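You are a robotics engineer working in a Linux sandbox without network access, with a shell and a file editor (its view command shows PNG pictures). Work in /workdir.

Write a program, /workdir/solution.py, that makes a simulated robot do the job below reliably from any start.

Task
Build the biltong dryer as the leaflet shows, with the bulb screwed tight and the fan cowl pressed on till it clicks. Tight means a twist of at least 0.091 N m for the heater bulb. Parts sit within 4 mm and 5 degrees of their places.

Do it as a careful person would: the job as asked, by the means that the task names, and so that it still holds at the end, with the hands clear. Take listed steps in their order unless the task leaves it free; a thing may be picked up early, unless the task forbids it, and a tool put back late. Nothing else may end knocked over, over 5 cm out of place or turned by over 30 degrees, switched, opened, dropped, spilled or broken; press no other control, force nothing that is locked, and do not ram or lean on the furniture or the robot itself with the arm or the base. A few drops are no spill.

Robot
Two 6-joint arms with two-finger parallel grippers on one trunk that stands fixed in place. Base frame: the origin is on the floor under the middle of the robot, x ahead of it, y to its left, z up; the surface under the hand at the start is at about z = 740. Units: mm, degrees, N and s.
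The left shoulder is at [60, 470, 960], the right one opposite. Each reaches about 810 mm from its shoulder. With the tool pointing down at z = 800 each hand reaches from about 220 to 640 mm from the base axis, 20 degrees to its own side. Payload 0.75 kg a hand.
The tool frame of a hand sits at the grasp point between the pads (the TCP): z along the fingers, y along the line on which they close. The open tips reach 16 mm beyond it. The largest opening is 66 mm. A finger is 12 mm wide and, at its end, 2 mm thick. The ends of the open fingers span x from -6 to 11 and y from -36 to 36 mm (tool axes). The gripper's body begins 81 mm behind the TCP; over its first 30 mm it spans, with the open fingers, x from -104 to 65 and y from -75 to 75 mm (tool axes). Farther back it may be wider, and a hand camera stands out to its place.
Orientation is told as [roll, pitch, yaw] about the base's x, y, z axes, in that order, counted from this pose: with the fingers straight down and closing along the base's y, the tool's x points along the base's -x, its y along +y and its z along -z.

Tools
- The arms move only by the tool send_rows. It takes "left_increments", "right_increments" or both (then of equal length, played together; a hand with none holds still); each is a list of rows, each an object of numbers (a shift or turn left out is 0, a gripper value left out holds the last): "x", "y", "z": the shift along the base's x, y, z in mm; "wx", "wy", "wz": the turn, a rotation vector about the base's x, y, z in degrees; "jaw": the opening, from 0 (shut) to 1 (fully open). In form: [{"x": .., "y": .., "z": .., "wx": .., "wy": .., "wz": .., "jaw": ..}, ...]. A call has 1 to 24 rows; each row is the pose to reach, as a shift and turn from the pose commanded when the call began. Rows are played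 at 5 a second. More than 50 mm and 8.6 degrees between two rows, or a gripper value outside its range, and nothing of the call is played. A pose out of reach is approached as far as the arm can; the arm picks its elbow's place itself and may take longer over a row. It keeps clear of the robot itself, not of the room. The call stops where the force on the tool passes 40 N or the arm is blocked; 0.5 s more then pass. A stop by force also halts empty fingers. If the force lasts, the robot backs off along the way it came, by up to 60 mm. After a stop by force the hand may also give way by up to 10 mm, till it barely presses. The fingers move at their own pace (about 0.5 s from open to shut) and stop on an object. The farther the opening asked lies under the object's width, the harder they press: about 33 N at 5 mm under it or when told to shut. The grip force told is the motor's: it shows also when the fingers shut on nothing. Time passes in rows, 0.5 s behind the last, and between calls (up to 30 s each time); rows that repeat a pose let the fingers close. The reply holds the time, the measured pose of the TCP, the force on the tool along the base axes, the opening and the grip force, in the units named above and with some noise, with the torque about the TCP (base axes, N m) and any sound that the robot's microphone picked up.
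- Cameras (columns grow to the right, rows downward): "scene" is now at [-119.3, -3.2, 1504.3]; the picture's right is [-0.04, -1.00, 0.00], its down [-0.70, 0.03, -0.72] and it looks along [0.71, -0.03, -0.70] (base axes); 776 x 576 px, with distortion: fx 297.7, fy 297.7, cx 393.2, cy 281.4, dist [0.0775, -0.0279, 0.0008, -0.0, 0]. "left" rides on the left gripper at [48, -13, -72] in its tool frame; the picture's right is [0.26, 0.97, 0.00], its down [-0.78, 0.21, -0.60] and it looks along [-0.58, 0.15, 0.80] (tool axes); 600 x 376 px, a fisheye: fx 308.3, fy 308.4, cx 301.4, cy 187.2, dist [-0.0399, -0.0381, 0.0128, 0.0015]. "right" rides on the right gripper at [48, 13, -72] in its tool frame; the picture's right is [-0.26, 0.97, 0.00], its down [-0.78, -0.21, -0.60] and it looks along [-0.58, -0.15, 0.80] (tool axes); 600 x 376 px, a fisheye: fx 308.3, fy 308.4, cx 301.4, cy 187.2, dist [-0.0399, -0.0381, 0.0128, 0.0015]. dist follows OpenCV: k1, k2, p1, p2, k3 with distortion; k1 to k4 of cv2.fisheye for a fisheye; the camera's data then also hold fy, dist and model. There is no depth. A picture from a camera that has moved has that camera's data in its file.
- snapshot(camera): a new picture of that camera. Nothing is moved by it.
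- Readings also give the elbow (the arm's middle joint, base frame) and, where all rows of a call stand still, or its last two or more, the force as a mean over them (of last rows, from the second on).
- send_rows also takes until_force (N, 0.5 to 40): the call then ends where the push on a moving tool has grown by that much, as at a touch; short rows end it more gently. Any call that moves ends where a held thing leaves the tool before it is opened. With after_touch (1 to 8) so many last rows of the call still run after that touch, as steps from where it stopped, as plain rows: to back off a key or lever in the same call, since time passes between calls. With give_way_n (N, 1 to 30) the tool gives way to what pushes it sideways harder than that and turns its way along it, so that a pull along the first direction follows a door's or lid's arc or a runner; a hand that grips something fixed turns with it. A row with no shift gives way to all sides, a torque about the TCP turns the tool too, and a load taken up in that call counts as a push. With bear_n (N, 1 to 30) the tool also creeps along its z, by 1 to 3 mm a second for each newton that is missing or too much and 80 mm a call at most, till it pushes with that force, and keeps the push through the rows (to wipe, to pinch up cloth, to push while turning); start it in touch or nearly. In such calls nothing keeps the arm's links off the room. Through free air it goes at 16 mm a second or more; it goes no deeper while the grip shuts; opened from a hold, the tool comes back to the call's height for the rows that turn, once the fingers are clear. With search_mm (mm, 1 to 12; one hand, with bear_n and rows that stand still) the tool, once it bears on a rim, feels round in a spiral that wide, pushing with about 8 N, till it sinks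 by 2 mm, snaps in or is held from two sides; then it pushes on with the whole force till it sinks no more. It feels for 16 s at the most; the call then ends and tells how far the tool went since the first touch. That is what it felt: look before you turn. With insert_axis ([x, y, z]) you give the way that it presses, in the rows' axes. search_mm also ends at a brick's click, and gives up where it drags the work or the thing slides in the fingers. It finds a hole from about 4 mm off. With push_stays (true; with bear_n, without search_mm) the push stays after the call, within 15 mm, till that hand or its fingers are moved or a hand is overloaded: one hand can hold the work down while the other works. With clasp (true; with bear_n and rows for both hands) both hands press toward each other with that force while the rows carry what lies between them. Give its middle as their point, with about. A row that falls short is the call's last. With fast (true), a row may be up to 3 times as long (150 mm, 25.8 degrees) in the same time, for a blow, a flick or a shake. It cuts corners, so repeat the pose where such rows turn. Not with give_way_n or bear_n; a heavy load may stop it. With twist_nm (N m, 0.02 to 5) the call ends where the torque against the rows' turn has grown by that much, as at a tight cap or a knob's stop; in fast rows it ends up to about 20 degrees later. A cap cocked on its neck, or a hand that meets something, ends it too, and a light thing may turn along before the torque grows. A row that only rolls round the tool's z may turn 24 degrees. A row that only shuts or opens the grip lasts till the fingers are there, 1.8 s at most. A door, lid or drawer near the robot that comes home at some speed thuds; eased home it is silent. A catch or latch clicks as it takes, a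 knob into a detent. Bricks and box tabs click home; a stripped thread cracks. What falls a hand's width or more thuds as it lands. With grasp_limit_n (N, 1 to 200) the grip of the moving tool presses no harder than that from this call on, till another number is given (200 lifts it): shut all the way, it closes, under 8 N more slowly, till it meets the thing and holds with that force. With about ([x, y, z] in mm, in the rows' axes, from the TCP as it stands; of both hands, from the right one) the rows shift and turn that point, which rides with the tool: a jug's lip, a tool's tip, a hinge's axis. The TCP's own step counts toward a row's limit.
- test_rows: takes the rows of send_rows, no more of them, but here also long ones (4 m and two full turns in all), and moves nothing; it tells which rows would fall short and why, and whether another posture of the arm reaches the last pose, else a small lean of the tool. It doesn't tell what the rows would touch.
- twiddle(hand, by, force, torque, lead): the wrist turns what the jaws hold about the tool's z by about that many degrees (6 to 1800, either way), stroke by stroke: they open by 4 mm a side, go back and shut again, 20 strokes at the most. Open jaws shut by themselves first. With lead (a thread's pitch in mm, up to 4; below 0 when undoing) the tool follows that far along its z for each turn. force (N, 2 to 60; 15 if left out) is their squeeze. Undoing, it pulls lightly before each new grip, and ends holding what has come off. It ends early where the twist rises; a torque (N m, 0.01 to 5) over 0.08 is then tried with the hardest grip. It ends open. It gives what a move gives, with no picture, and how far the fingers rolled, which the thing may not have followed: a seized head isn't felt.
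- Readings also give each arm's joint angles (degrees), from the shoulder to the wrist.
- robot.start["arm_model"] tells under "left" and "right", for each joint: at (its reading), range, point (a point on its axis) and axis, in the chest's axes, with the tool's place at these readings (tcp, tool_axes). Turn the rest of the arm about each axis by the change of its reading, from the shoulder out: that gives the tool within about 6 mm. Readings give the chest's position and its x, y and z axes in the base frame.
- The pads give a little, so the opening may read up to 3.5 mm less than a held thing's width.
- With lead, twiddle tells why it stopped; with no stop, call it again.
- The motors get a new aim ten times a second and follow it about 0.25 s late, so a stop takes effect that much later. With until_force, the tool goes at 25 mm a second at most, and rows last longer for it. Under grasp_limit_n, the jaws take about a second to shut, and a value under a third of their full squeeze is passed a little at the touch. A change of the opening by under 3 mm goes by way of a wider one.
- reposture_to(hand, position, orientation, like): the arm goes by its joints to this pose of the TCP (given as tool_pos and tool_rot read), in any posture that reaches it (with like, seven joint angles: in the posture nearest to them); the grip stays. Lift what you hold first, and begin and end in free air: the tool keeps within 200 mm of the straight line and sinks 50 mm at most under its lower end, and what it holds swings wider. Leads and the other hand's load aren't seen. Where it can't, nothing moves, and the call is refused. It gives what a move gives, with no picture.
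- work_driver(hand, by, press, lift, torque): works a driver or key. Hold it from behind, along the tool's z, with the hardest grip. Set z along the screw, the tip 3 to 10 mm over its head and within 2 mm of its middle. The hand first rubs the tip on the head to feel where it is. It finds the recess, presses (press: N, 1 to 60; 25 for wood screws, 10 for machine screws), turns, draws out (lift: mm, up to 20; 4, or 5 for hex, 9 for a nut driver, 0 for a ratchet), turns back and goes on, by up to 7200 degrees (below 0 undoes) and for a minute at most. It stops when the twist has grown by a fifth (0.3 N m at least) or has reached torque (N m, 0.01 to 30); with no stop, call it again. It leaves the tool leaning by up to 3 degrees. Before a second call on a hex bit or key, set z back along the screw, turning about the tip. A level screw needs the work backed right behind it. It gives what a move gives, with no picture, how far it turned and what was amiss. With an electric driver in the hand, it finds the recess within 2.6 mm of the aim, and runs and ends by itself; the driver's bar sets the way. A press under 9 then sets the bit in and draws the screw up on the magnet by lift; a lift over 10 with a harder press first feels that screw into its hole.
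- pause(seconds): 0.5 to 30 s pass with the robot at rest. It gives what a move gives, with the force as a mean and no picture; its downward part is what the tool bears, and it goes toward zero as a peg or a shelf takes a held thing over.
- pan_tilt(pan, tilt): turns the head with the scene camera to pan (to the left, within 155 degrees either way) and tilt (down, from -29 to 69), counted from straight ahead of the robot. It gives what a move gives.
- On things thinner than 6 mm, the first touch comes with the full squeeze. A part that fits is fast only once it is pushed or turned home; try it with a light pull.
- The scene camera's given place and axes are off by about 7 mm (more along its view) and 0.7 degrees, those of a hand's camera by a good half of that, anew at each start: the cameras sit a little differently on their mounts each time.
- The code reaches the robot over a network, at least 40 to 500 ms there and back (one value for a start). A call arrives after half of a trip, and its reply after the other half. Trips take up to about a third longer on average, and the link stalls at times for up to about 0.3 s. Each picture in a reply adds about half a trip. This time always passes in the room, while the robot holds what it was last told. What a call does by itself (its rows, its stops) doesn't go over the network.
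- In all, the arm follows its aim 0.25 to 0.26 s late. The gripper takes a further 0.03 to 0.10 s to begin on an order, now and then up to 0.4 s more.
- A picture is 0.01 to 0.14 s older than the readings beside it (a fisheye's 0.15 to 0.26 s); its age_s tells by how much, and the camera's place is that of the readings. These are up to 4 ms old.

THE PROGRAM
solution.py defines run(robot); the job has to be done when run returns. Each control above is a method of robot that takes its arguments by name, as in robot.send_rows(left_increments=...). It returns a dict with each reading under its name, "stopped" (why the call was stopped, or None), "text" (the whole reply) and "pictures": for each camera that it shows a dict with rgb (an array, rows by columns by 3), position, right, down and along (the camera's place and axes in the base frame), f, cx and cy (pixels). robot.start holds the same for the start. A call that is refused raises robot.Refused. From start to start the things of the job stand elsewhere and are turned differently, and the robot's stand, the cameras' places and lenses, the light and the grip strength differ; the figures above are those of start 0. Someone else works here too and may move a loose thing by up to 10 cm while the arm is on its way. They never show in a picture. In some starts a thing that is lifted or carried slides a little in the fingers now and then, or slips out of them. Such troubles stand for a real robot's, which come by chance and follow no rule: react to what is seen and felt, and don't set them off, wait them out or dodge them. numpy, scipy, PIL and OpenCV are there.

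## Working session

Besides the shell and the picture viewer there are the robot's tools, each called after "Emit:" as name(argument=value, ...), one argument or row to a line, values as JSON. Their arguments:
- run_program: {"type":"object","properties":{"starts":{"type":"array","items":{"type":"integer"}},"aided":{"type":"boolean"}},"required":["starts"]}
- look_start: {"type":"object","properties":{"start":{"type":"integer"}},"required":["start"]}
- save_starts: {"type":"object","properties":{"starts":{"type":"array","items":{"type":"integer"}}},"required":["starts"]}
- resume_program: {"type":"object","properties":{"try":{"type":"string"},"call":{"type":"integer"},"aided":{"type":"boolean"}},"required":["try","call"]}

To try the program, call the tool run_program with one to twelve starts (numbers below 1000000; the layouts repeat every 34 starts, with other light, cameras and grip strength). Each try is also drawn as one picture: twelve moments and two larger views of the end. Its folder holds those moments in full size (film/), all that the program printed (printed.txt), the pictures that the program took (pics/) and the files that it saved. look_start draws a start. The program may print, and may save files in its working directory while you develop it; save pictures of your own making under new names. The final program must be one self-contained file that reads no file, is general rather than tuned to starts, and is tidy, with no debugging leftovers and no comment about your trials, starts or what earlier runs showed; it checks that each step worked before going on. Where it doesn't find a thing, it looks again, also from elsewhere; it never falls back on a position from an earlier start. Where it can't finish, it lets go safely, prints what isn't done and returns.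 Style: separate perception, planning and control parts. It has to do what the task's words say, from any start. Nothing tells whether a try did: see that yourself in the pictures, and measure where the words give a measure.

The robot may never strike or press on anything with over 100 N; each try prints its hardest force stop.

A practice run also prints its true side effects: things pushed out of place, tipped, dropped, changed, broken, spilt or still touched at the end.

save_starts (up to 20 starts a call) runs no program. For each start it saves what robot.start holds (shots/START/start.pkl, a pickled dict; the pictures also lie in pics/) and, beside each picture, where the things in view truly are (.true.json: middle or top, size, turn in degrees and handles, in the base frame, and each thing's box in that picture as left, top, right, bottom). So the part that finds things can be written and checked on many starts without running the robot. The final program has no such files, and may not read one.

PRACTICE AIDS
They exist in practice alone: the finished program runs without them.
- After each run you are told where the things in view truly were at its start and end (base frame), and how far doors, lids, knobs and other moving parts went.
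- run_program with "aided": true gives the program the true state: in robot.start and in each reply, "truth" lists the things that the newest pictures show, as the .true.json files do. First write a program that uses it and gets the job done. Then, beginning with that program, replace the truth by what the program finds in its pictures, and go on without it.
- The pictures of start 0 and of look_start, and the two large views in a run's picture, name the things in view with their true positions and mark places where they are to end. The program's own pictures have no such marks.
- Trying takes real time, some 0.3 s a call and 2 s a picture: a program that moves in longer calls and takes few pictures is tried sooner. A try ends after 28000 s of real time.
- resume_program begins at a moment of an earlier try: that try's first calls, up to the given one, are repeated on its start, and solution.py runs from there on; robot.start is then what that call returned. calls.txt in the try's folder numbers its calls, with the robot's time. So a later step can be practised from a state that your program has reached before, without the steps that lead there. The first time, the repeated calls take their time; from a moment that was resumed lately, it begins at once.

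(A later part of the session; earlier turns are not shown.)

```bash
cd /workdir; cat src/5_planning.py
```

```text
# ======================================================================================
# Planning: postures, paths and views
# ======================================================================================

JOINT_LEVERS = np.array([8.0, 8.0, 7.0, 4.0, 4.0, 2.5])  # roughly how far a degree in each joint moves the hand
CHANCE = np.random.default_rng(0)


class Trouble(Exception):
    """A step that didn't work or can't be done as things stand, with the thing whose pose is now in doubt."""

    def __init__(self, message, thing=None):
        super().__init__(message)
        self.thing = thing


class NoWay(Trouble):
    """No free path leads to a posture. Nothing has moved."""


def strain(joints):
    """How awkward postures are: near a joint's end, a straight elbow or a straight wrist. Infinite if unusable."""
    room = np.minimum(joints - JOINT_LOW, JOINT_HIGH + [0, 3, 0, 0, 0, 0] - joints).min(-1)
    bend, nod = joints[..., 2] - ELBOW_KINK, joints[..., 4]
    cost = sum((np.maximum(0, easy - angle) / scale) ** 2
               for angle, easy, scale in ((bend, 50, 18), (bend, 32, 5), (nod, 45, 18), (room, 16, 8)))
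    return np.where((room > 6) & (bend > 17) & (nod > 17), cost, np.inf)


def way_length(start, goal):
    return norm((goal - start) * JOINT_LEVERS, axis=-1)


class Space:
    """Where one arm can go with its fingers at a gap and with a load, which is given in the tool's frame."""

    def __init__(self, hand, obstacles, gap, load=None):
        self.hand, self.obstacles, self.loaded = hand, obstacles, load is not None
        pieces = hand_pieces(np.eye(4), gap) + ([load] if load else [])
        self.centres = np.vstack([piece.beads[0] for piece in pieces])
        kinds = [piece.kind for piece in pieces] + [LOWER_LINK, UPPER_LINK]
        self.radii = np.concatenate([kind.beads[:, 3] for kind in kinds])

    def clearance(self, joints, enough=ROOMY, floor=TABLE_Z):
        _, upper, _, fore, _, tool = link_poses(self.hand, joints)
        centres = np.concatenate([apply(tool, self.centres), apply(fore, LOWER_LINK.beads[:, :3]),
                                  apply(upper, UPPER_LINK.beads[:, :3])], -2)
        return np.minimum(clearance(centres, self.radii, self.obstacles, enough),
                          (centres[..., 2] - self.radii).min(-1) - floor)

    def palm_room(self, joints, kind, pose):
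        """How far the palm is from the table and from the thing between the fingers."""
        centres = apply(tool_pose(self.hand, joints), PALM.beads[:, :3])
        return np.minimum(clearance(centres, PALM.beads[:, 3], [Thing(kind, pose)]),
                          (centres[..., 2] - PALM.beads[:, 3]).min(-1) - TABLE_Z) - 5

    def palm_clearance(self, joints):
        return clearance(apply(tool_pose(self.hand, joints), PALM.beads[:, :3]), PALM.beads[:, 3], self.obstacles, 40)

    def _waypoints(self, ends, count):
        """Postures over both ends and round the way between them, with the hand leaning as it does at the ends."""
        tools = tool_pose(self.hand, ends)
        steps = np.array([25, 50, 90, 150, 220])[:, None]
        exits = np.concatenate([move(z=steps) @ tools, tools @ move(z=-steps)]).reshape(-1, 4, 4)
        share = np.clip(CHANCE.uniform(-0.2, 1.2, (count, 1)), 0, 1)
        poses = turn(Z, CHANCE.normal(0, 90, count)) @ tools[share[:, 0].round().astype(int)]
        poses[:, :3, 3] = (tools[0, :3, 3] + share * (tools[1, :3, 3] - tools[0, :3, 3])
                           + CHANCE.normal((-30, 0, 110), (90, 90, 70), (count, 3)))
        direct = ends[0] + share * (ends[1] - ends[0]) + CHANCE.normal([0, -15, 0, 0, 0, 0], 12, (count, 6))
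        joints = np.vstack([joints_for(self.hand, np.vstack([exits, poses])), direct[::3]])
        return joints[np.isfinite(strain(joints))]

    def path(self, start, goal):
        """Postures that lead from start to goal, well clear of things and with a load kept upright if that can be."""
        ends = np.array([start, goal])
        if not np.all((goal > JOINT_LOW + 1) & (goal < JOINT_HIGH - 1)):
            raise Trouble(f"the {self.hand} arm doesn't reach")
        end_room, end_ups = self.clearance(ends), tool_pose(self.hand, ends)[:, 2, :3]
        half_lean = np.degrees(np.arccos(np.clip(end_ups[0] @ end_ups[1], -1, 1))) / 2

        def free(joints):
            needed = np.minimum(margin, (end_room - 1.5 + margin / 200 * way_length(joints[:, None], ends)).min(1))
            upright = (tool_pose(self.hand, joints)[:, 2, :3] @ end_ups.T).max(1) > np.cos(np.radians(half_lean + sway))
            return (self.clearance(joints, margin + 1) > needed) & (upright | (not self.loaded))

        def passable(a, b):
            joints = np.linspace(a, b, 3 + int(way_length(a, b) / 18))
            return free(joints[2::5]).all() and free(joints).all()

        for margin, sway, count in ((30, 20, 150), (18, 20, 300), (18, 40, 400), (6, 50, 600)):
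            if passable(start, goal):
                return ends
            waypoints = self._waypoints(ends, count)
            nodes = np.vstack([ends, waypoints[free(waypoints)]])
            route = shortest_route(nodes, ROOMY - self.clearance(nodes), passable)
            if route:
                return nodes[route]
        raise NoWay(f"the {self.hand} arm finds no free way")


def shortest_route(nodes, tolls, passable):
    """The postures' numbers on a way from the first to the second. Only the legs of promising ways are tested."""
    lengths = way_length(nodes[:, None], nodes) ** 1.4 / 10 + tolls + 1
    passed = set()
    for _ in range(250):
        before = dijkstra(csr_matrix(lengths), indices=0, return_predecessors=True)[1]
        if before[1] < 0:
            break
        route = [1]
        while route[0]:
            route.insert(0, before[route[0]])
        for a, b in set(itertools.pairwise(route)) - passed:
            if passable(nodes[a], nodes[b]):
                passed.add((a, b))
                lengths[a, b] /= 3
            else:
                lengths[a, b] = lengths[b, a] = 0
        if passed.issuperset(itertools.pairwise(route)):
            for index in range(len(route) - 2, 0, -1):
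                if passable(nodes[route[index - 1]], nodes[route[index + 1]]):
                    del route[index]
            return route
    return None


def straight_path(hand, start, goal):
    """Postures that take the tool along a straight line."""
    change = difference(goal, start)
    shares = np.linspace(0, 1, 2 + int(norm(change) / 8))
    joints = joints_for(hand, np.array([displaced(start, share * change) for share in shares]))
    if not np.all((joints > JOINT_LOW + 1) & (joints < JOINT_HIGH - 1)) or joints[:, 2].min() < ELBOW_KINK + 6:
        raise Trouble(f"the {hand} arm doesn't reach")
    return joints


def parking_posture(hand):
    """High up beside the work, and out of the head's view of it."""
    joints = joints_for(hand, move(300, 440 * SIDE[hand], 1075) @ FINGERS_DOWN)
    return joints * [1, 1, 1, 1, 1, 0]


def looking_postures(hand, mount, targets, distances, headings, dips):
    """Postures in which the camera has each target just beyond the fingertips."""
    cameras = (move(*np.transpose(targets)) @ turn(Z, headings) @ turn(Y, 90 + dips) @ move(z=-distances)
               @ turn(Y, -10) @ turn(Z, 90))
    return joints_for(hand, cameras @ inv(mount))


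def visibility(camera, points, things):
    """How well a hand's camera at this pose would show each point, from 0 to 1."""
    offsets = points - camera[:3, 3]
    distance, rays = norm(offsets, axis=1), unit(offsets)
    local = rays @ camera[:3, :3]
    shown = (local[:, 2] > 0.62) & (np.abs(local[:, 1]) < 0.5)
    shown[shown] = first_hits(things, camera[:3, 3], rays[shown])[0] > distance[shown] - 3
    return shown * np.minimum(1, 260 / distance)


def watching_postures(space, mount, part, goal, dryer, facing):
    """Two postures from which a hand sees a part, its goal and the dryer: roughly along facing, and across that."""
    foot, count = part.pose[:3, 3], 5000
    lowest = min(-50, 0.8 * (dryer[0].pose[2, 3] - foot[2]))
    targets = foot + CHANCE.uniform(lowest, min(70, lowest + part.kind.height + 70), (count, 1)) * [0, 0, 1]
    headings = bearing(foot - SHOULDER[space.hand]) + CHANCE.uniform(-110, 110, count)
    joints = looking_postures(space.hand, mount, targets, CHANCE.uniform(160, 400, count), headings,
                              CHANCE.uniform(15, 65, count))
    joints = joints[strain(joints) < 1][:800]
    joints = joints[space.clearance(joints) > 35][:150]
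    if not len(joints):
        raise Trouble(f"the {space.hand} hand has no place to watch from")
    own = apply(part.pose, part.kind.bounds.corners * [1.1, 1.1, 0.7])
    points = np.vstack([own] + [apply(thing.pose, thing.kind.bulk[0].corners) for thing in dryer[:1] + landmarks_for(part.kind, dryer)])
    tools = tool_pose(space.hand, joints)
    shown = [visibility(tool @ mount, points, space.obstacles + hand_pieces(tool, WIDEST_GAP)[:2]) for tool in tools]
    of_part, of_base, of_landmarks = (some.mean(1) for some in np.split(np.array(shown), [8, 16], 1))
    sights = unit((goal - tools @ mount)[:, :3, 3])
    worth = of_part * np.clip(of_base, 0.04, 0.25) * (0.2 + of_landmarks) * np.clip(-sights[:, 2], 0.02, 0.4)
    first = np.argmax(worth * (0.6 + np.minimum(np.abs(unit(sights * [1, 1, 0]) @ facing), 0.8)))
    return [joints[first], joints[np.argmax(worth * norm(np.cross(sights, sights[first]), axis=1))]]


class Tour:
    """Chooses views of the table for the hands, each showing most of what has been seen least."""

    def __init__(self, table, area, height=TABLE_Z + 35):
        points = grid(*[np.arange(low, high, 35) for low, high in area.T], [height])
        self.table, self.points = table, points[table.distance(points) < 40]
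        self.unseen = np.ones(len(self.points))
        self.visited = {hand: [] for hand in HANDS}

    def next_view(self, space, mount, landmarks, lowest, margin):
        """The next posture for a hand, unlike its earlier ones and with landmarks in view."""
        hand, count = space.hand, 1500
        targets = CHANCE.choice(self.points, count)
        headings = bearing(targets - SHOULDER[hand]) + CHANCE.uniform(-130, 130, count)
        joints = looking_postures(hand, mount, targets, CHANCE.uniform(200, 400, count), headings,
                                  CHANCE.uniform(45, 95, count))
        joints = joints[strain(joints) < 1]
        tips = tool_pose(hand, joints)[:, :3, 3]
        joints = joints[(tips[:, 2] > lowest) & (self.table.distance(tips + [60, 0, 0]) < -100)
                        & (norm((tips - SHOULDER[hand])[:, :2], axis=1) > 220)][:150]
        joints = joints[space.clearance(joints) > margin][:60]
        if not len(joints):
            raise Trouble(f"the {hand} hand has no place to look from")
        corners = np.vstack([apply(thing.pose, thing.kind.bulk[0].corners) for thing in landmarks] + [self.points[:1]])
        shown = np.array([visibility(tool @ mount, np.vstack([self.points, corners]),
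                                     space.obstacles + hand_pieces(tool, WIDEST_GAP)[:2]) for tool in tool_pose(hand, joints)])
        steepness = np.clip(1.3 * unit((tool_pose(hand, joints) @ mount)[:, None, :3, 3] - self.points)[..., 2], 0, 1)
        ground, marks = shown[:, :len(self.points)] * steepness, shown[:, len(self.points):]
        novelty = np.min([np.full(len(joints), 90.0)] + [norm((joints - earlier) * [0.5, 1, 1, 1, 1, 0.5], axis=1)
                                                         for earlier in self.visited[hand]], 0)
        best = np.argmax(ground @ self.unseen * novelty * (1 + np.minimum(marks.sum(1), 8)))
        self.unseen *= 1 - 0.7 * ground[best]
        self.visited[hand].append(joints[best])
        return joints[best]


# ======================================================================================
# Planning: grips, transfers and where to build
# ======================================================================================

PINCH = move(3.5, 0, 10)
GAZE = np.array([-0.6, 0, 0.8])  # roughly where a hand's camera looks, in the tool's axes
OPEN_TO_TAKE, OPEN_TO_LEAVE = 14.0, 7.0
STROKE = 154  # degrees that the wrist turns the bulb at one go
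Grip = collections.namedtuple("Grip", "hand width gap back_off pose held")  # the tool's pose as it takes, and as it holds


class Grips:
    """The ways to hold a kind, as tool poses in its frame. Those in one column come to the same hold.

    A family is (width, x, y, height of the fingertips, turns about z, largest tilt, cost). The hand tilts about
    the line on which it closes, so that the pads stay flat on the thing. Thin things right themselves in the
    fingers, so they can also be taken with the hand rolled to one side, by up to most_roll.
    """

    def __init__(self, kind, lift, most_roll, *families):
        variants, rolls = [], np.arange(-most_roll, most_roll + 1, 7)
        for width, x, y, tips, yaws, most_tilt, cost in families:
            gaps = width + OPEN_TO_TAKE + 2 * (kind.height - tips - 8) * np.tan(np.radians(np.abs(rolls)))
            for yaw, tilt in grid(yaws, np.linspace(-most_tilt, most_tilt, 1 + 2 * round(most_tilt / 7.5))):
                cosine, sine = np.cos(np.radians(tilt)), abs(np.sin(np.radians(tilt)))
                pinches = (move(x, y, tips + 4) @ turn(X, rolls) @ move(z=7 * cosine + 5 * sine - 4)
                           @ turn(Z, yaw) @ FINGERS_DOWN @ turn(Y, tilt))
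                depth = min((kind.height - tips) / (abs(cosine) + 1e-6), kind.bounds.half[:2].max() / (sine + 1e-6) + 7)
                variants.append((pinches @ inv(PINCH), gaps, width, depth + 25, cost + (tilt / 50) ** 2))
        poses, gaps, self.widths, self.back_offs, self.costs = map(np.array, zip(*variants))
        turns = turn(Z, np.arange(0, 360, kind.period or 15))
        self.poses = np.vstack(turns[:, None, None] @ poses.swapaxes(0, 1))
        self.gaps = np.tile(np.minimum(gaps.T, WIDEST_GAP), (len(turns), 1))
        self.lift, self.tried = lift, {hand: [] for hand in HANDS}

    def repeats(self, hand, tools):
        """How often each tool pose, or one much like it, has been tried on this kind."""
        return sum((norm(tools[:, :3, 3] - tool[:3, 3], axis=1) < 25) & (norm((tools - tool)[:, :3, :3], axis=(1, 2)) < 0.6)
                   for tool in self.tried[hand])

    def choose(self, hand, column, row, held_row):
        return Grip(hand, self.widths[column], self.gaps[row, column], self.back_offs[column],
                    *self.poses[[row, held_row], column])


GRIPS = {kind: Grips(kind, *rest) for kind, *rest in (
    (BASE, 0, 0, (44.6, 0, 0, DECK + 2, np.arange(0, 180, 15), 60, 0)),
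    (STAND, 0, 0, *[(28.8, x, 24.9, 25, (0, 180), 23, abs(x) / 60) for x in (-90, -30, 30, 90)]),
    (LID, 30, 0, (49.8, 0, 0, LID_DECK + 2, (0, 90), 60, 0)),
    (BULB, 35, 0, (25.6, 0, 0, 27, [0], 68, 0), (25.6, 0, 0, 33, [0], 120, 3)),
< truncated lines 270-485 >
...hich to press two fingertips on the cowl's top."""
    yaw, tilt = grid(range(0, 360, 15), range(-40, 41, 10)).T
    tools = cowl @ move(z=COWL.height) @ turn(Z, yaw) @ FINGERS_DOWN @ turn(Y, tilt) @ move(-4, 0, -17)
    choices = []
    for hand in HANDS:
        joints = joints_for(hand, np.stack([tools, move(z=40) @ tools]))
        costs = strain(joints).max(0) + (tilt / 25) ** 2 + np.abs(wrap(yaw, 90)) / 15 + joints[0, :, 1] / 20
        costs[(Space(hand, obstacles, 45).clearance(np.nan_to_num(joints[1])) < 20) | np.isnan(costs)] = np.inf
        choices.append((costs.min(), hand, joints[0, costs.argmin()]))
    return min(choices, key=lambda choice: choice[0])[1:]


def raking_plan(rod, obstacles):
    """The hand and the tool poses of a stroke that comes down behind a rod and rolls it toward the robot.

    To reach that far, the wrist may be straighter than it is elsewhere.
    """
    along, yaw, tilt = grid(range(-40, 41, 20), (90, 270), range(-60, 61, 3)).T
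    hands = (move(along) @ turn(Z, yaw) @ FINGERS_DOWN @ turn(Y, np.outer([1, 1, 0.8], tilt))
             @ move(5 * np.sign(tilt) - 4, 0, -17))
    choices = []
    for hand in HANDS:
        outward = np.sign((rod.middle - SHOULDER[hand]) @ rod.pose[:3, 1])
        tips = rod.pose @ move(0, outward * np.array([8, 14, -34]), np.array([20, 1, 14]))
        tools = tips[:, None] @ hands
        joints = joints_for(hand, tools)
        costs = strain(joints + [0, 0, 0, 0, 6, 0]).max(0) + (tilt / 25) ** 2 + np.abs(along) / 20
        costs[Space(hand, obstacles, 30).clearance(np.nan_to_num(joints), 12, TABLE_Z - 12).min(0) < 2] = np.inf
        choices.append((costs.min(), hand, tools[:, costs.argmin()]))
    cost, *plan = min(choices, key=lambda choice: choice[0])
    if not np.isfinite(cost):
        raise Trouble("a rod lies out of reach")
    return plan


def building_costs(base, things):
    """How awkward the build is with the base at a pose. A stack of poses is judged by the arms' postures alone."""
    costs = 2 * np.minimum(50, np.min([strain(screwing_postures(hand, base @ PLACES[BULB][0])) for hand in HANDS], 0))
    for kind in (POST, MESH, PANE, LID):
        parts = [thing for thing in things if thing.kind is kind]
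        obstacles = [thing for thing in scene_before(kind, things, base) if thing.kind is not kind] if base.ndim == 2 else None
        if parts:
            costs = costs + allotment_costs(parts, base[..., None, :, :] @ PLACES[kind][:len(parts)], obstacles)
    return costs


def cheapest_ways(tolls, start):
    """Costs and predecessors of the cheapest ways through a grid of x, y and yaw. Turning on the spot costs more."""
    index = np.arange(tolls.size).reshape(tolls.shape)
    free = np.flatnonzero(np.isfinite(tolls))
    steps = grid(*[(-1, 0, 1)] * 3)[:13].astype(int)
    ends = np.array([np.roll(index, step, (0, 1, 2)).flat[free] for step in steps])
    costs = (norm(steps, axis=1) + 1.5 * ~steps[:, :2].any(1))[:, None] * (tolls.flat[free] + tolls.flat[ends]) / 2
    usable = np.isfinite(costs)
    graph = csr_matrix((costs[usable], (np.broadcast_to(free, ends.shape)[usable], ends[usable])), (tolls.size,) * 2)
    return dijkstra(graph, directed=False, indices=start, return_predecessors=True)


def base_route(base, things, table):
    """The poses through which to slide the base to where both hands build best, and the things in its way."""
    offsets = np.arange(-70, 70) * 10.0
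    xs, ys = (at + offsets[np.abs(at + offsets - middle) < span] for at, middle, span in zip(base.middle, (500, 150), (300, 400)))
    x, y, yaw = grid(xs, ys, bearing(base.pose[:3, 0]) + np.arange(0, 180, 5)).T
    poses = move(x, y, base.pose[2, 3]) @ turn(Z, yaw)
    start = np.argmin(np.hypot(x - base.middle[0], y - base.middle[1]))
    loose = [thing for thing in things if thing.kind in STEADY]
    fixed = [thing for thing in things if thing not in loose + [base]]
    fixed_gaps, loose_gaps = floor_gaps(BASE, poses, fixed), floor_gaps(BASE, poses, loose)
    room = np.minimum(fixed_gaps.min(0), edge_gaps(BASE, poses, table) + 8)
    touched = loose_gaps < np.clip(loose_gaps[:, [start]] - 1, 0, 9)
    efforts = np.array([6.0 if thing.kind is LID else 2.5 for thing in loose])
    tolls = np.where(room > min(5, room[start] - 1), 0.05 + 0.02 * np.maximum(0, 15 - room) + 0.1 * efforts @ touched, np.inf)
    tolls = tolls.reshape(len(xs), len(ys), -1)
    tolls[[0, -1]] = tolls[:, [0, -1]] = np.inf
    lengths, before = cheapest_ways(tolls, start)
    reach = np.max([np.hypot(x - at[0], y - at[1]) for at in SHOULDER.values()], 0)
    ends = np.flatnonzero(np.isfinite(lengths) & (room > 12))
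    ends = np.r_[start, CHANCE.permutation(ends[np.argsort(reach[ends])][:9000])[:350]]
    tall = [thing.middle[2] + thing.kind.bounds.half[2] > TABLE_Z + 80 for thing in fixed]
    costs = np.maximum(0, 50 - fixed_gaps[tall][:, ends].min(0)) / 10
    choices = []
    for end, cost in zip(ends, costs):
        route = [end]
        while route[0] != start:
            route.insert(0, before[route[0]])
        in_way = touched[:, route].any(1)
        squeeze = np.maximum(0, min(12, room[start]) - room[route].min()) / 3
        turning = np.count_nonzero(np.diff(yaw[route]))
        choices.append((cost + efforts @ in_way + squeeze + 0.04 * len(route) + 0.12 * turning + 2 * (end != start), route, in_way))
    promising = np.argsort([choice[0] for choice in choices] + building_costs(poses[ends], things))[:30]
    _, route, in_way = choices[min(promising, key=lambda i: choices[i][0] + building_costs(poses[ends[i]], things))]
    return (move(x[route], y[route], base.pose[2, 3]) @ turn(Z, np.unwrap(yaw[route], period=180)),
            list(itertools.compress(loose, in_way)))


def flat_on_table(pose):
    return move(*pose[:2, 3], TABLE_Z) @ turn(Z, bearing(pose[:3, 0]))


def legs_of(route):
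    """Splits a route into legs of at most about 80 mm or 20 degrees."""
    steps = np.array([difference(after, before) for before, after in itertools.pairwise(route)])
    numbers = np.cumsum(np.maximum(norm(steps[:, :2], axis=1) / 80, np.abs(steps[:, 5]) / 20)).astype(int)
    return [route[1:][numbers == number][::-2][::-1] for number in np.unique(numbers)]


def rest_of_route(route, pose):
    """The route from a pose on, which lies on it or near it."""
    gaps = norm(apply(route, SOCKETS) - apply(pose, SOCKETS), axis=2).max(1)
    return np.concatenate([[pose], route[np.flatnonzero(gaps <= max(gaps.min(), 9)).max() + 1:]])


def making_way(stand, part, things, table):
    """A short route for the empty stand that best frees a part lying close by it."""
    others = [thing for thing in things if thing not in (stand, part)]
    poses = move(*np.vstack([circle(radius, 0, 12) for radius in (20, 33)]).T) @ stand.pose
    poses = poses[np.minimum(floor_gaps(STAND, poses, others + [part]).min(0), edge_gaps(STAND, poses, table)) > 4]
    return np.linspace(stand.pose, min([stand.pose, *poses], key=lambda pose: taking_cost(part, [Thing(STAND, pose), *others])), 3)


def sliding_grip(kind, route, obstacles):
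    """The grip that takes a thing farthest along a route, and the number of poses that it gets through."""
    grips, choices = GRIPS[kind], []
    for hand in HANDS:
        taking = handling_costs(hand, kind, route[0], obstacles) + grips.costs
        joints = joints_for(hand, route[:, None, None] @ grips.poses)
        strains = np.where(np.abs(np.diff(joints, axis=0, prepend=joints[:1])).max(-1) < 30, strain(joints), np.inf)
        counts = np.isfinite(np.cumsum(strains, 0)).sum(0)
        costs = taking + np.nan_to_num(strains, posinf=0).mean(0) + 20 * (counts < len(route)) - counts
        space = Space(hand, obstacles, grips.widths[0] + OPEN_TO_LEAVE)
        for i, j in zip(*np.unravel_index(np.argsort(costs, None)[:25], costs.shape)):
            if np.isfinite(costs[i, j]):
                count = np.cumprod(space.clearance(joints[:counts[i, j], i, j], 10) > 3).sum()
                cost = costs[i, j] + 20 * (count < counts[i, j]) + counts[i, j] - count
                choices += [(cost, grips.choose(hand, j, i, i), count)] if count > 1 else []
    if not choices:
        raise Trouble(f"no hand can take hold of the {kind.name}")
    return min(choices, key=lambda choice: choice[0])[1:]


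# ======================================================================================
# Planning: how each part goes in
# ======================================================================================

class Entry:
    """A part's way into its place. The arms are less exact than the fits, so most parts go in askew:
    one corner dips in where there is room, is swept home, and then guides the rest.

    height: how far above its place the part is brought. rim: the height below which it is in.
    stops, sweep, finish: points (x, y, z, share of the skew) of the leading corner, counted outward and up from
    its place; the share may be given for x and y apart. The arm settles at each stop, within the tolerance,
    and finishes only if the part is in after the sweep.
    corner, skew: the leading corner; how steeply the part rises from it along x and y, and how far it is swung out.
    push, play: the force with which the sweep bears down, and how near its place that has to leave the corner.
    proud: how far above its place the part may still seem to be when it is in.
    """

    def __init__(self, height, rim, stops, sweep=(), finish=((0, 0, 0, 0),), corner=(0, 0), skew=(0, 0, 0),
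                 push=0.0, play=3.0, proud=3.0, tolerance=(1.2, 1.2, 0.9, 0.8, 0.8, 0.5)):
        self.height, self.rim, self.stops, self.sweep, self.finish = height, rim, stops, list(sweep), finish
        self.corner, self.skew, self.tolerance = np.array(corner), np.array(skew), np.array(tolerance)
        self.push, self.play, self.proud = push, play, proud
        self.choices = grid(*[[-1, 1] if reach else [1] for reach in corner])
        self.ways = np.array([self.poses(self.stops + self.sweep, sides) for sides in self.choices])

    def lead(self, sides):
        return move(*self.corner * sides)

    def poses(self, points, sides):
        """The part's poses in its place's frame, when the corner on these sides of x and y leads."""
        poses = []
        for x, y, z, *share in points:
            rise_x, rise_y, swing = self.skew * np.resize(share, 3) * [*sides, sides.prod()]
            poses.append(move(*(self.corner + (x, y)) * sides, z) @ from_twist(np.r_[0, 0, 0, -rise_y, rise_x, -swing]))
        return poses @ inv(self.lead(sides))

    def side_costs(self, space, goal, hold):
        """For each choice of leading sides, how much more awkward and cramped the skew makes it for the arm."""
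        joints = joints_for(space.hand, goal @ self.ways @ inv(hold))
        room = space.palm_clearance(np.nan_to_num(joints)).min(1)
        straight = min(strain(joints_for(space.hand, goal @ inv(hold))), 10)
        return np.maximum(0, strain(joints).max(1) - straight) + np.interp(room, (-5, 5, 25), (12, 3, 0), left=np.inf)

    def best_sides(self, space, goal, hold):
        """The sides that can lead, easiest first. A sweep that bears down goes best away from the shoulder."""
        costs = self.side_costs(space, goal, hold)
        if not np.isfinite(costs).any():
            raise Trouble(f"the {space.hand} arm doesn't reach the place")
        costs -= space.clearance(np.nan_to_num(joints_for(space.hand, goal @ self.ways @ inv(hold))), 25).min(1) / 4
        costs -= self.push * self.choices @ (unit(goal[:2, 3] - SHOULDER[space.hand][:2]) @ goal[:2, :2])
        return [self.choices[i] for i in np.argsort(costs) if costs[i] < costs.min() + 2.5]

    def caught(self, offset, sides):
        """Whether a part at this pose in its place's frame has its leading corner in."""
        *aside, up = (inv(self.lead(sides)) @ offset @ self.lead(sides))[:3, 3]
        return np.abs(aside).max() < self.play and up < self.rim - 2

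    def rise(self, offset):
        """How high above its place the highest corner of such a part's foot is."""
        return apply(offset, grid(*zip(self.corner, -self.corner), [0]))[:, 2].max()


def lowest_release(space, tool):
    """How far above a tool pose the hand has to stay to be clear."""
    heights = np.arange(0, 50, 3)
    room = space.clearance(np.nan_to_num(joints_for(space.hand, move(z=heights) @ tool)), 10)
    return heights[np.argmax(room > min(-2, room.max() - 1))]


def straight_entry(height, rim, stir):
    """Short parts go straight down, and are stirred round under light pressure till they drop in."""
    turns = np.arange(17) / 8
    radii, depths = np.interp(turns, (0, 1, 2), (0, stir, 0)), np.interp(turns, (0, 1.3, 2), (rim - 1, rim - 3, 0))
    spiral = np.c_[radii * np.cos(2 * np.pi * turns), radii * np.sin(2 * np.pi * turns), depths, 0 * turns]
    return Entry(height, rim, [(0, 0, rim + 6, 0)], finish=spiral, tolerance=(0.8, 0.8, 2, 0.8, 0.8, 0.6))


def panel_entry(half_length, swing):
    """The posts rock at a touch. Each is pushed back by an edge, and falls onto it as that slides past the slot.

    The panel comes down swung out like a door, takes the first post, pushes it back, and swings shut on the second.
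    """
    first = [(0.5, y, 145, 1) for y in (4, -4, 2.5, 0)]
    second = [(x, 0, 143, share) for x, share in ((7.5, 1), (7.5, 0.2), (0, 0.2), (0, -0.3), (0, 0.15), (0, 0))]
    return Entry(185, 166, [(-12, 4, 178, 1), (-12, 4, 145, 1)], first + second + [(0, 0, 115, 0)],
                 corner=(half_length, 0), skew=(0, 0, swing), play=6, proud=9, tolerance=(1.2, 1.2, 4, 0.8, 0.8, 0.5))


PANEL_SHAKE = move(0, np.array([0, 4, -4, 2, 0]), 115)
ENTRIES = {
    BULB: straight_entry(35, 8, 3),
    DISH: Entry(28, 4.5, [(-3, -3, 9, 1), (-3, -3, 1.5, 1), (1.5, 1.5, 1.5, 1), (1.5, 1.5, 1.5, 0)],
                corner=(22.7, 37.2), skew=(8, 5, 0), proud=2.6, tolerance=(0.8, 0.8, 0.9, 0.8, 0.8, 0.5)),
    SHIELD: straight_entry(72, 8, 1.5),
    POST: Entry(42, 24, [(-5, -5, 29, 1), (-5, -5, 21, 1)], [(4, 4, 19.5, 1)],
                [(4, 4, 14.5, 0.55), (1, 1, 7.5, 0), (0, 0, 0, 0)], (10, 10), (11.5, 11.5, 0), push=1.5, proud=6),
    MESH: panel_entry(49, 9.5),
    PANE: panel_entry(84, 5.7),
    ROD: straight_entry(30, 8, 0),
    LID: Entry(30, 8, [(4, 4, 15, 1), (4, 4, 3.5, 1), (-2.5, 4, 3.5, 1), (-2.5, 4, 3.5, 0, 1), (0, -2.5, 3.5, 0, 0.8),
                       (0, -2.5, 2.5, 0)], corner=(100, 65), skew=(3, 4.5, 0), proud=4.5,
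               tolerance=(0.5, 0.6, 1.2, 0.4, 0.4, 0.25)),
    FAN: Entry(32, 12.3, [(-4, -4, 18, 1), (-4, -4, 9.5, 1)], [(3, 3, 8.5, 1)], [(3, 3, 3, 0), (0, 0, 0, 0)],
               (20, 20), (10, 10, 0), push=1.0, proud=5),
    COWL: Entry(45, 12.3, [(2, 2, 29, 1), (2, 2, 16, 1), (2, 2, 6.5, 1), (-2.5, -2.5, 6.5, 1), (-2.5, -2.5, 6.5, 0)],
                corner=(25, 25), skew=(11, 11, 0), proud=8, tolerance=(0.8, 0.8, 1.2, 0.8, 0.8, 0.5)),
}
```

```bash
cd /workdir; sed -n 266,490p src/5_planning.py
```

```text
    (BASE, 0, 0, (44.6, 0, 0, DECK + 2, np.arange(0, 180, 15), 60, 0)),
    (STAND, 0, 0, *[(28.8, x, 24.9, 25, (0, 180), 23, abs(x) / 60) for x in (-90, -30, 30, 90)]),
    (LID, 30, 0, (49.8, 0, 0, LID_DECK + 2, (0, 90), 60, 0)),
    (BULB, 35, 0, (25.6, 0, 0, 27, [0], 68, 0), (25.6, 0, 0, 33, [0], 120, 3)),
    (DISH, 30, 0, (45.4, 0, 0, 6, [90], 60, 0), (3, 21.2, 0, 7, (90, 270), 38, 3), (3, 0, 35.7, 7, (0, 180), 30, 4)),
    (SHIELD, 40, 0, (54, 0, 0, 40, [0], 68, 0), (54, 0, 0, 52, [0], 45, 2)),
    (POST, 45, 0, (20, 0, 0, 155, [0], 90, 0)),
    (MESH, 58, 14, (4, 0, 0, 142, [0], 60, 0)),
    (PANE, 58, 21, *[(4, x, 0, 138, [0], 60, abs(x) / 10) for x in (-25, 0, 25)]),
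    (ROD, 30, 21, *[(9.5, x, 0, -0.7, [0], 60, (x / 25) ** 2) for x in (-40, -20, 0, 20, 40)]),
    (FAN, 30, 0, (38.6, 0, 0, 14, [0], 60, 0)),
    (COWL, 40, 0, (57.7, 0, 0, 12, [0], 60, 0)))}


def handling_costs(hand, kind, pose, obstacles=None, height=None):
    """What each grip costs to take a thing from a pose, or to bring it there from a height above.

    Without obstacles this goes by posture alone, and the pose may be a stack.
    """
    if pose.ndim > 2 and len(pose) > 20:
        return np.concatenate([handling_costs(hand, kind, half, None, height) for half in np.array_split(pose, 2)])
    grips = GRIPS[kind]
    tools = pose[..., None, None, :, :] @ grips.poses
    roll = np.abs(tools[..., 2, 1])
    usable = (roll < (0.08 if height and kind is not ROD else 0.66)) & (tools[..., 2, 2] < 0.2)
    tools, (rows, columns) = tools[usable], np.nonzero(usable)[-2:]
    joints = joints_for(hand, np.stack([tools, tools @ move(z=-grips.back_offs[columns]), move(z=height or grips.lift) @ tools]))
    costs = strain(joints).mean(0) + np.nan_to_num(np.maximum(0, 90 - joints[0, :, 2]) / 25) ** 2
    upward_gaze = np.maximum(0, tools[:, 2, :3] @ GAZE + 0.6)
    costs += 8 * upward_gaze ** 2 if height else 4 * grips.repeats(hand, tools)
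    costs[np.ptp(joints, axis=0).max(-1) > 70] = np.inf
    gaps = np.minimum(grips.widths[columns] + OPEN_TO_LEAVE, WIDEST_GAP) if height else grips.gaps[rows, columns]
    for gap in set(gaps) if obstacles is not None else ():
        space = Space(hand, obstacles, gap)
        chosen = np.flatnonzero(np.isfinite(costs) & (gaps == gap))
        for some in np.array_split(chosen, 1 + len(chosen) // 80):
            postures = np.concatenate([joints[:, some], joints[:2, some].mean(0, keepdims=True)])
            room = np.minimum(space.clearance(postures, 12, TABLE_Z - 12).min(0), space.palm_room(postures[0], kind, pose))
            costs[some] += np.interp(room, (-3, 0.5, 12), (12, 3, 0), left=np.inf)
    all_costs = np.where(usable, (roll / 0.13) ** 1.5, np.inf)
    all_costs[usable] += costs
    return all_costs


def taking_cost(thing, obstacles):
    return min(handling_costs(hand, thing.kind, thing.pose, obstacles).min() for hand in HANDS)


def carrying_costs(hand, starts, ends):
    """How far the wrist turns between two tool poses, and how far that tips the load on the way."""
    first, last = joints_for(hand, starts), joints_for(hand, ends)
    upright = np.sum(tool_pose(hand, (first + last) / 2)[:, 2, :3] * unit((starts + ends)[:, 2, :3]), 1)
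    return (norm((last - first)[:, 3:], axis=1) / 200) ** 2 + 12 * (1 - upright) + 100 * (upright < 0)


class Transfer:
    """The best way to take a thing from a pose to a goal, which it enters from a height above."""

    def __init__(self, kind, pose, goal, obstacles, height=None):
        grips = GRIPS[kind]
        self.goal, self.height, self.cost, self.grip = goal, height or ENTRIES[kind].height, np.inf, None
        for hand in HANDS:
            taking = handling_costs(hand, kind, pose, obstacles) + grips.costs
            if taking.min() >= self.cost:
                continue
            costs = taking[:, None] + handling_costs(hand, kind, goal, obstacles, self.height)
            cheapest = np.argsort(costs, None)[:min(np.isfinite(costs).sum(), 400)]
            rows, held_rows, columns = np.unravel_index(cheapest, costs.shape)
            costs = costs.flat[cheapest] + carrying_costs(hand, pose @ grips.poses[rows, columns], goal @ grips.poses[held_rows, columns])
            space = Space(hand, obstacles, 0)
            for i in itertools.takewhile(lambda i: costs[i] < self.cost, np.argsort(costs)[:30]):
                grip = grips.choose(hand, columns[i], rows[i], held_rows[i])
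                cost = costs[i] + (0 if height else ENTRIES[kind].side_costs(space, goal, inv(grip.held)).min())
                if cost < self.cost:
                    self.cost, self.grip = cost, grip


def next_transfer(parts, goals, things):
    """Which of like parts to fetch next and for which goal, so that no goal is walled in by the others."""
    def cost(part, goal, more=()):
        return min(Transfer(part.kind, part.pose, goal, [*(thing for thing in things if thing is not part), *more]).cost, 40)

    costs = np.array([[cost(part, goal) for goal in goals] for part in parts])

    def urgency(pair):
        others = [Thing(parts[0].kind, goal) for goal in np.delete(goals, pair[1], 0)]
        return costs[pair] < 40, cost(parts[pair[0]], goals[pair[1]], others) - 1.2 * costs[pair]

    return max(zip(*linear_sum_assignment(costs)), key=urgency)


def floor_gaps(kind, poses, things):
    """For each thing and each pose of a kind, how far their footprints are apart."""
    gaps = np.empty((len(things), len(poses)), np.float32)
    own = poses[:, :2, :2]
    for gap, thing in zip(gaps, things):
        sides = thing.pose[:2, :3] * thing.kind.bounds.half
        heading = turn(Z, bearing(max(sides.T, key=norm)))[:2, :2]
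        axes = np.concatenate([own, np.broadcast_to(heading, own.shape)], 2)
        apart = np.abs(np.einsum("ni,nij->nj", thing.middle[:2] - poses[:, :2, 3], axes))
        gap[:] = (apart - kind.bounds.half[:2] @ np.abs(own.transpose(0, 2, 1) @ axes) - np.abs(sides.T @ axes).sum(1)).max(1)
    return gaps


def lies_on(upper, lower):
    return min(upper.middle[2] - lower.middle[2], upper.pose[2, 3] - lower.pose[2, 3]) > 4 > clearance(*upper.beads, [lower])


def edge_gaps(kind, poses, table):
    return -np.max([table.distance(apply(poses, corner[None])[:, 0]) for corner in kind.bounds.corners[::2]], 0)


def free_poses(kind, attitude, table, things):
    """Poses of a kind all over the table, and the room that each has round it."""
    x, y, yaw = grid(*[np.arange(low, high, 20) for low, high in WORK_AREA.T], np.arange(0, kind.period or 360, 15)).T
    poses = move(x, y, TABLE_Z) @ turn(Z, yaw)
    room = np.minimum(floor_gaps(kind, poses, things).min(0), edge_gaps(kind, poses, table))
    return poses @ attitude, room - norm(attitude[:2, 3])


def refuge(space, kind, hold, table):
    """A free pose on the table where a hand can stand its load, just as it holds it."""
    poses, room = free_poses(kind, np.eye(4), table, space.obstacles)
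    some = CHANCE.permutation(np.flatnonzero(room > 12))[:1500]
    poses = poses[some] @ turn(Z, kind.period * CHANCE.integers(4, size=len(some)))
    tools = poses @ inv(hold)
    joints = joints_for(space.hand, np.stack([tools, tools @ move(z=-60), move(z=GRIPS[kind].lift) @ tools]))
    costs = strain(joints).max(0) - np.minimum(room[some], 60) / 20
    for i in np.argsort(costs)[:300]:
        if np.isfinite(costs[i]) and space.clearance(joints[:, i], 15, TABLE_Z - 12).min() > 10:
            return poses[i]
    raise Trouble(f"there is no place to put the {kind.name} down")


def resting_place(thing, goal, table, obstacles, later_obstacles, keep_out, attitude):
    """A transfer to a free pose on the table from which a thing best gets on to its goal later; None if there is none."""
    kind, grips = thing.kind, GRIPS[thing.kind]
    poses, room = free_poses(kind, attitude, table, obstacles + keep_out)
    reach = np.array([norm(poses[:, :2, 3] - SHOULDER[hand][:2], axis=1) for hand in HANDS])
    some = np.concatenate([CHANCE.permutation(np.flatnonzero((room > 12) & (reach.min(0) > 240) & (within < 660)))[:60]
                           for within in (reach.max(0), reach.min(0))])
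    poses, to, on = poses[some], [], []
    for hand in HANDS:
        there = handling_costs(hand, kind, poses).min(1) + grips.costs
        to.append(there + handling_costs(hand, kind, thing.pose, obstacles).min(0))
        on.append(there + handling_costs(hand, kind, goal, later_obstacles, ENTRIES[kind].height).min(0))
    crowding = -np.minimum(room[some], 60) / 20
    order = np.argsort(np.min(to, (0, 2)) + np.minimum(np.min(on, (0, 2)), 40) + crowding)
    least, best = np.inf, None
    for count, i in enumerate(order[:50]):
        transfer = Transfer(kind, thing.pose, poses[i], obstacles, grips.lift)
        cost = transfer.cost + min(Transfer(kind, poses[i], goal, later_obstacles).cost, 40) + crowding[i]
        if cost < least:
            least, best = cost, transfer
        if count > max(5, least):
            break
    return best


def allotment_costs(parts, goals, obstacles=None):
    """What it costs at best to bring like parts to their goals. Without obstacles, for each row of goals."""
    kind = parts[0].kind
    grips, costs = GRIPS[kind], 60.0
    for hand in HANDS:
        taking = np.array([handling_costs(hand, kind, part.pose, obstacles).min(0) for part in parts]) + grips.costs
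        leaving = np.stack([handling_costs(hand, kind, goal, obstacles, ENTRIES[kind].height).min(-2)
                            for goal in np.moveaxis(goals, -3, 0)], -2)
        direct = (leaving[..., None, :] + taking).min(-1)
        relayed = leaving.min(-1, keepdims=True) + (3 if kind in STEADY else 25 if kind is POST else 60)
        costs = np.minimum(costs, np.minimum(direct, relayed))
    orders = np.array(list(itertools.permutations(range(len(parts)))))
    return costs[..., np.arange(len(parts)), orders].sum(-1).min(-1)


def scene_before(kind, things, base):
    """The things as they will stand when it is a kind's turn, with the base at this pose."""
    earlier = list(itertools.takewhile(lambda other: other is not kind, PLACES))
    return ([thing for thing in things if thing.kind not in earlier + [BASE]] + [Thing(BASE, base)]
            + [Thing(other, base @ place) for other in earlier for place in PLACES[other]])


def screwing_postures(hand, bulb):
    """Postures with the tool on the axis of a bulb, or of each of a stack, and the wrist's last joint at its middle."""
    return joints_for(hand, bulb @ move(z=40) @ FINGERS_DOWN) * [1, 1, 1, 1, 1, 0]


def steadying_postures(hand, base):
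    """Postures in which shut fingertips bear on the base far from its middle, with the hand leaning outward."""
    spots = np.vstack([grid([-102, 102], [-28, 28]), grid([-62, 62], [-67, 67])])
    index, swing, tilt, roll = grid(range(len(spots)), [-40, 0, 40], [30, 42, 54], np.arange(0, 360, 45)).T
    x, y = spots[index.astype(int)].T
    tools = (base @ move(x, y, DECK + 3) @ turn(Z, bearing(np.c_[x, y]) + swing) @ turn(Y, tilt) @ turn(Z, roll)
             @ FINGERS_DOWN @ move(-4, 0, -17))
    joints = joints_for(hand, np.stack([tools, move(z=25) @ tools]))
    return joints[0, np.isfinite(strain(joints)).all(0) & (np.ptp(joints, axis=0).max(1) < 40)]


def screwing_plan(base, obstacles):
    """The hand that screws the bulb in, the posture in which its strokes begin, and that of the other hand."""
    choices = []
    for hand, other in itertools.permutations(HANDS):
        upright, holds = screwing_postures(hand, base @ PLACES[BULB][0]), steadying_postures(other, base)
        if not np.isfinite(strain(upright)) or not len(holds):
            continue
        hold_rooms = Space(other, obstacles + arm_pieces(hand, upright, 40)[3:], 0).clearance(holds, 30)
        for middle in range(-80, 81, 40):
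            stroke = upright + (middle + SIDE[hand] * np.linspace(STROKE, -STROKE, 7)[:, None] / 2) * np.eye(6)[5]
            swept = [piece for tool in tool_pose(hand, stroke) for piece in hand_pieces(tool, 40)]
            rooms = np.minimum(hold_rooms, Space(other, swept, 0).clearance(holds, 30))
            rooms = np.minimum(rooms, Space(hand, obstacles, 40).palm_clearance(stroke).min())
            costs = np.where(rooms > 3, strain(upright) + strain(holds) + abs(middle) / 100 - rooms / 4, np.inf)
            choices.append((costs.min(), hand, stroke[0], holds[costs.argmin()]))
    cost, *plan = min(choices, key=lambda choice: choice[0], default=[np.inf])
    if not np.isfinite(cost):
        raise Trouble("there is no room to hold the base and turn the bulb")
    return plan


def pressing_plan(cowl, obstacles):
    """The hand and posture with which to press two fingertips on the cowl's top."""
    yaw, tilt = grid(range(0, 360, 15), range(-40, 41, 10)).T
    tools = cowl @ move(z=COWL.height) @ turn(Z, yaw) @ FINGERS_DOWN @ turn(Y, tilt) @ move(-4, 0, -17)
    choices = []
    for hand in HANDS:
        joints = joints_for(hand, np.stack([tools, move(z=40) @ tools]))
```

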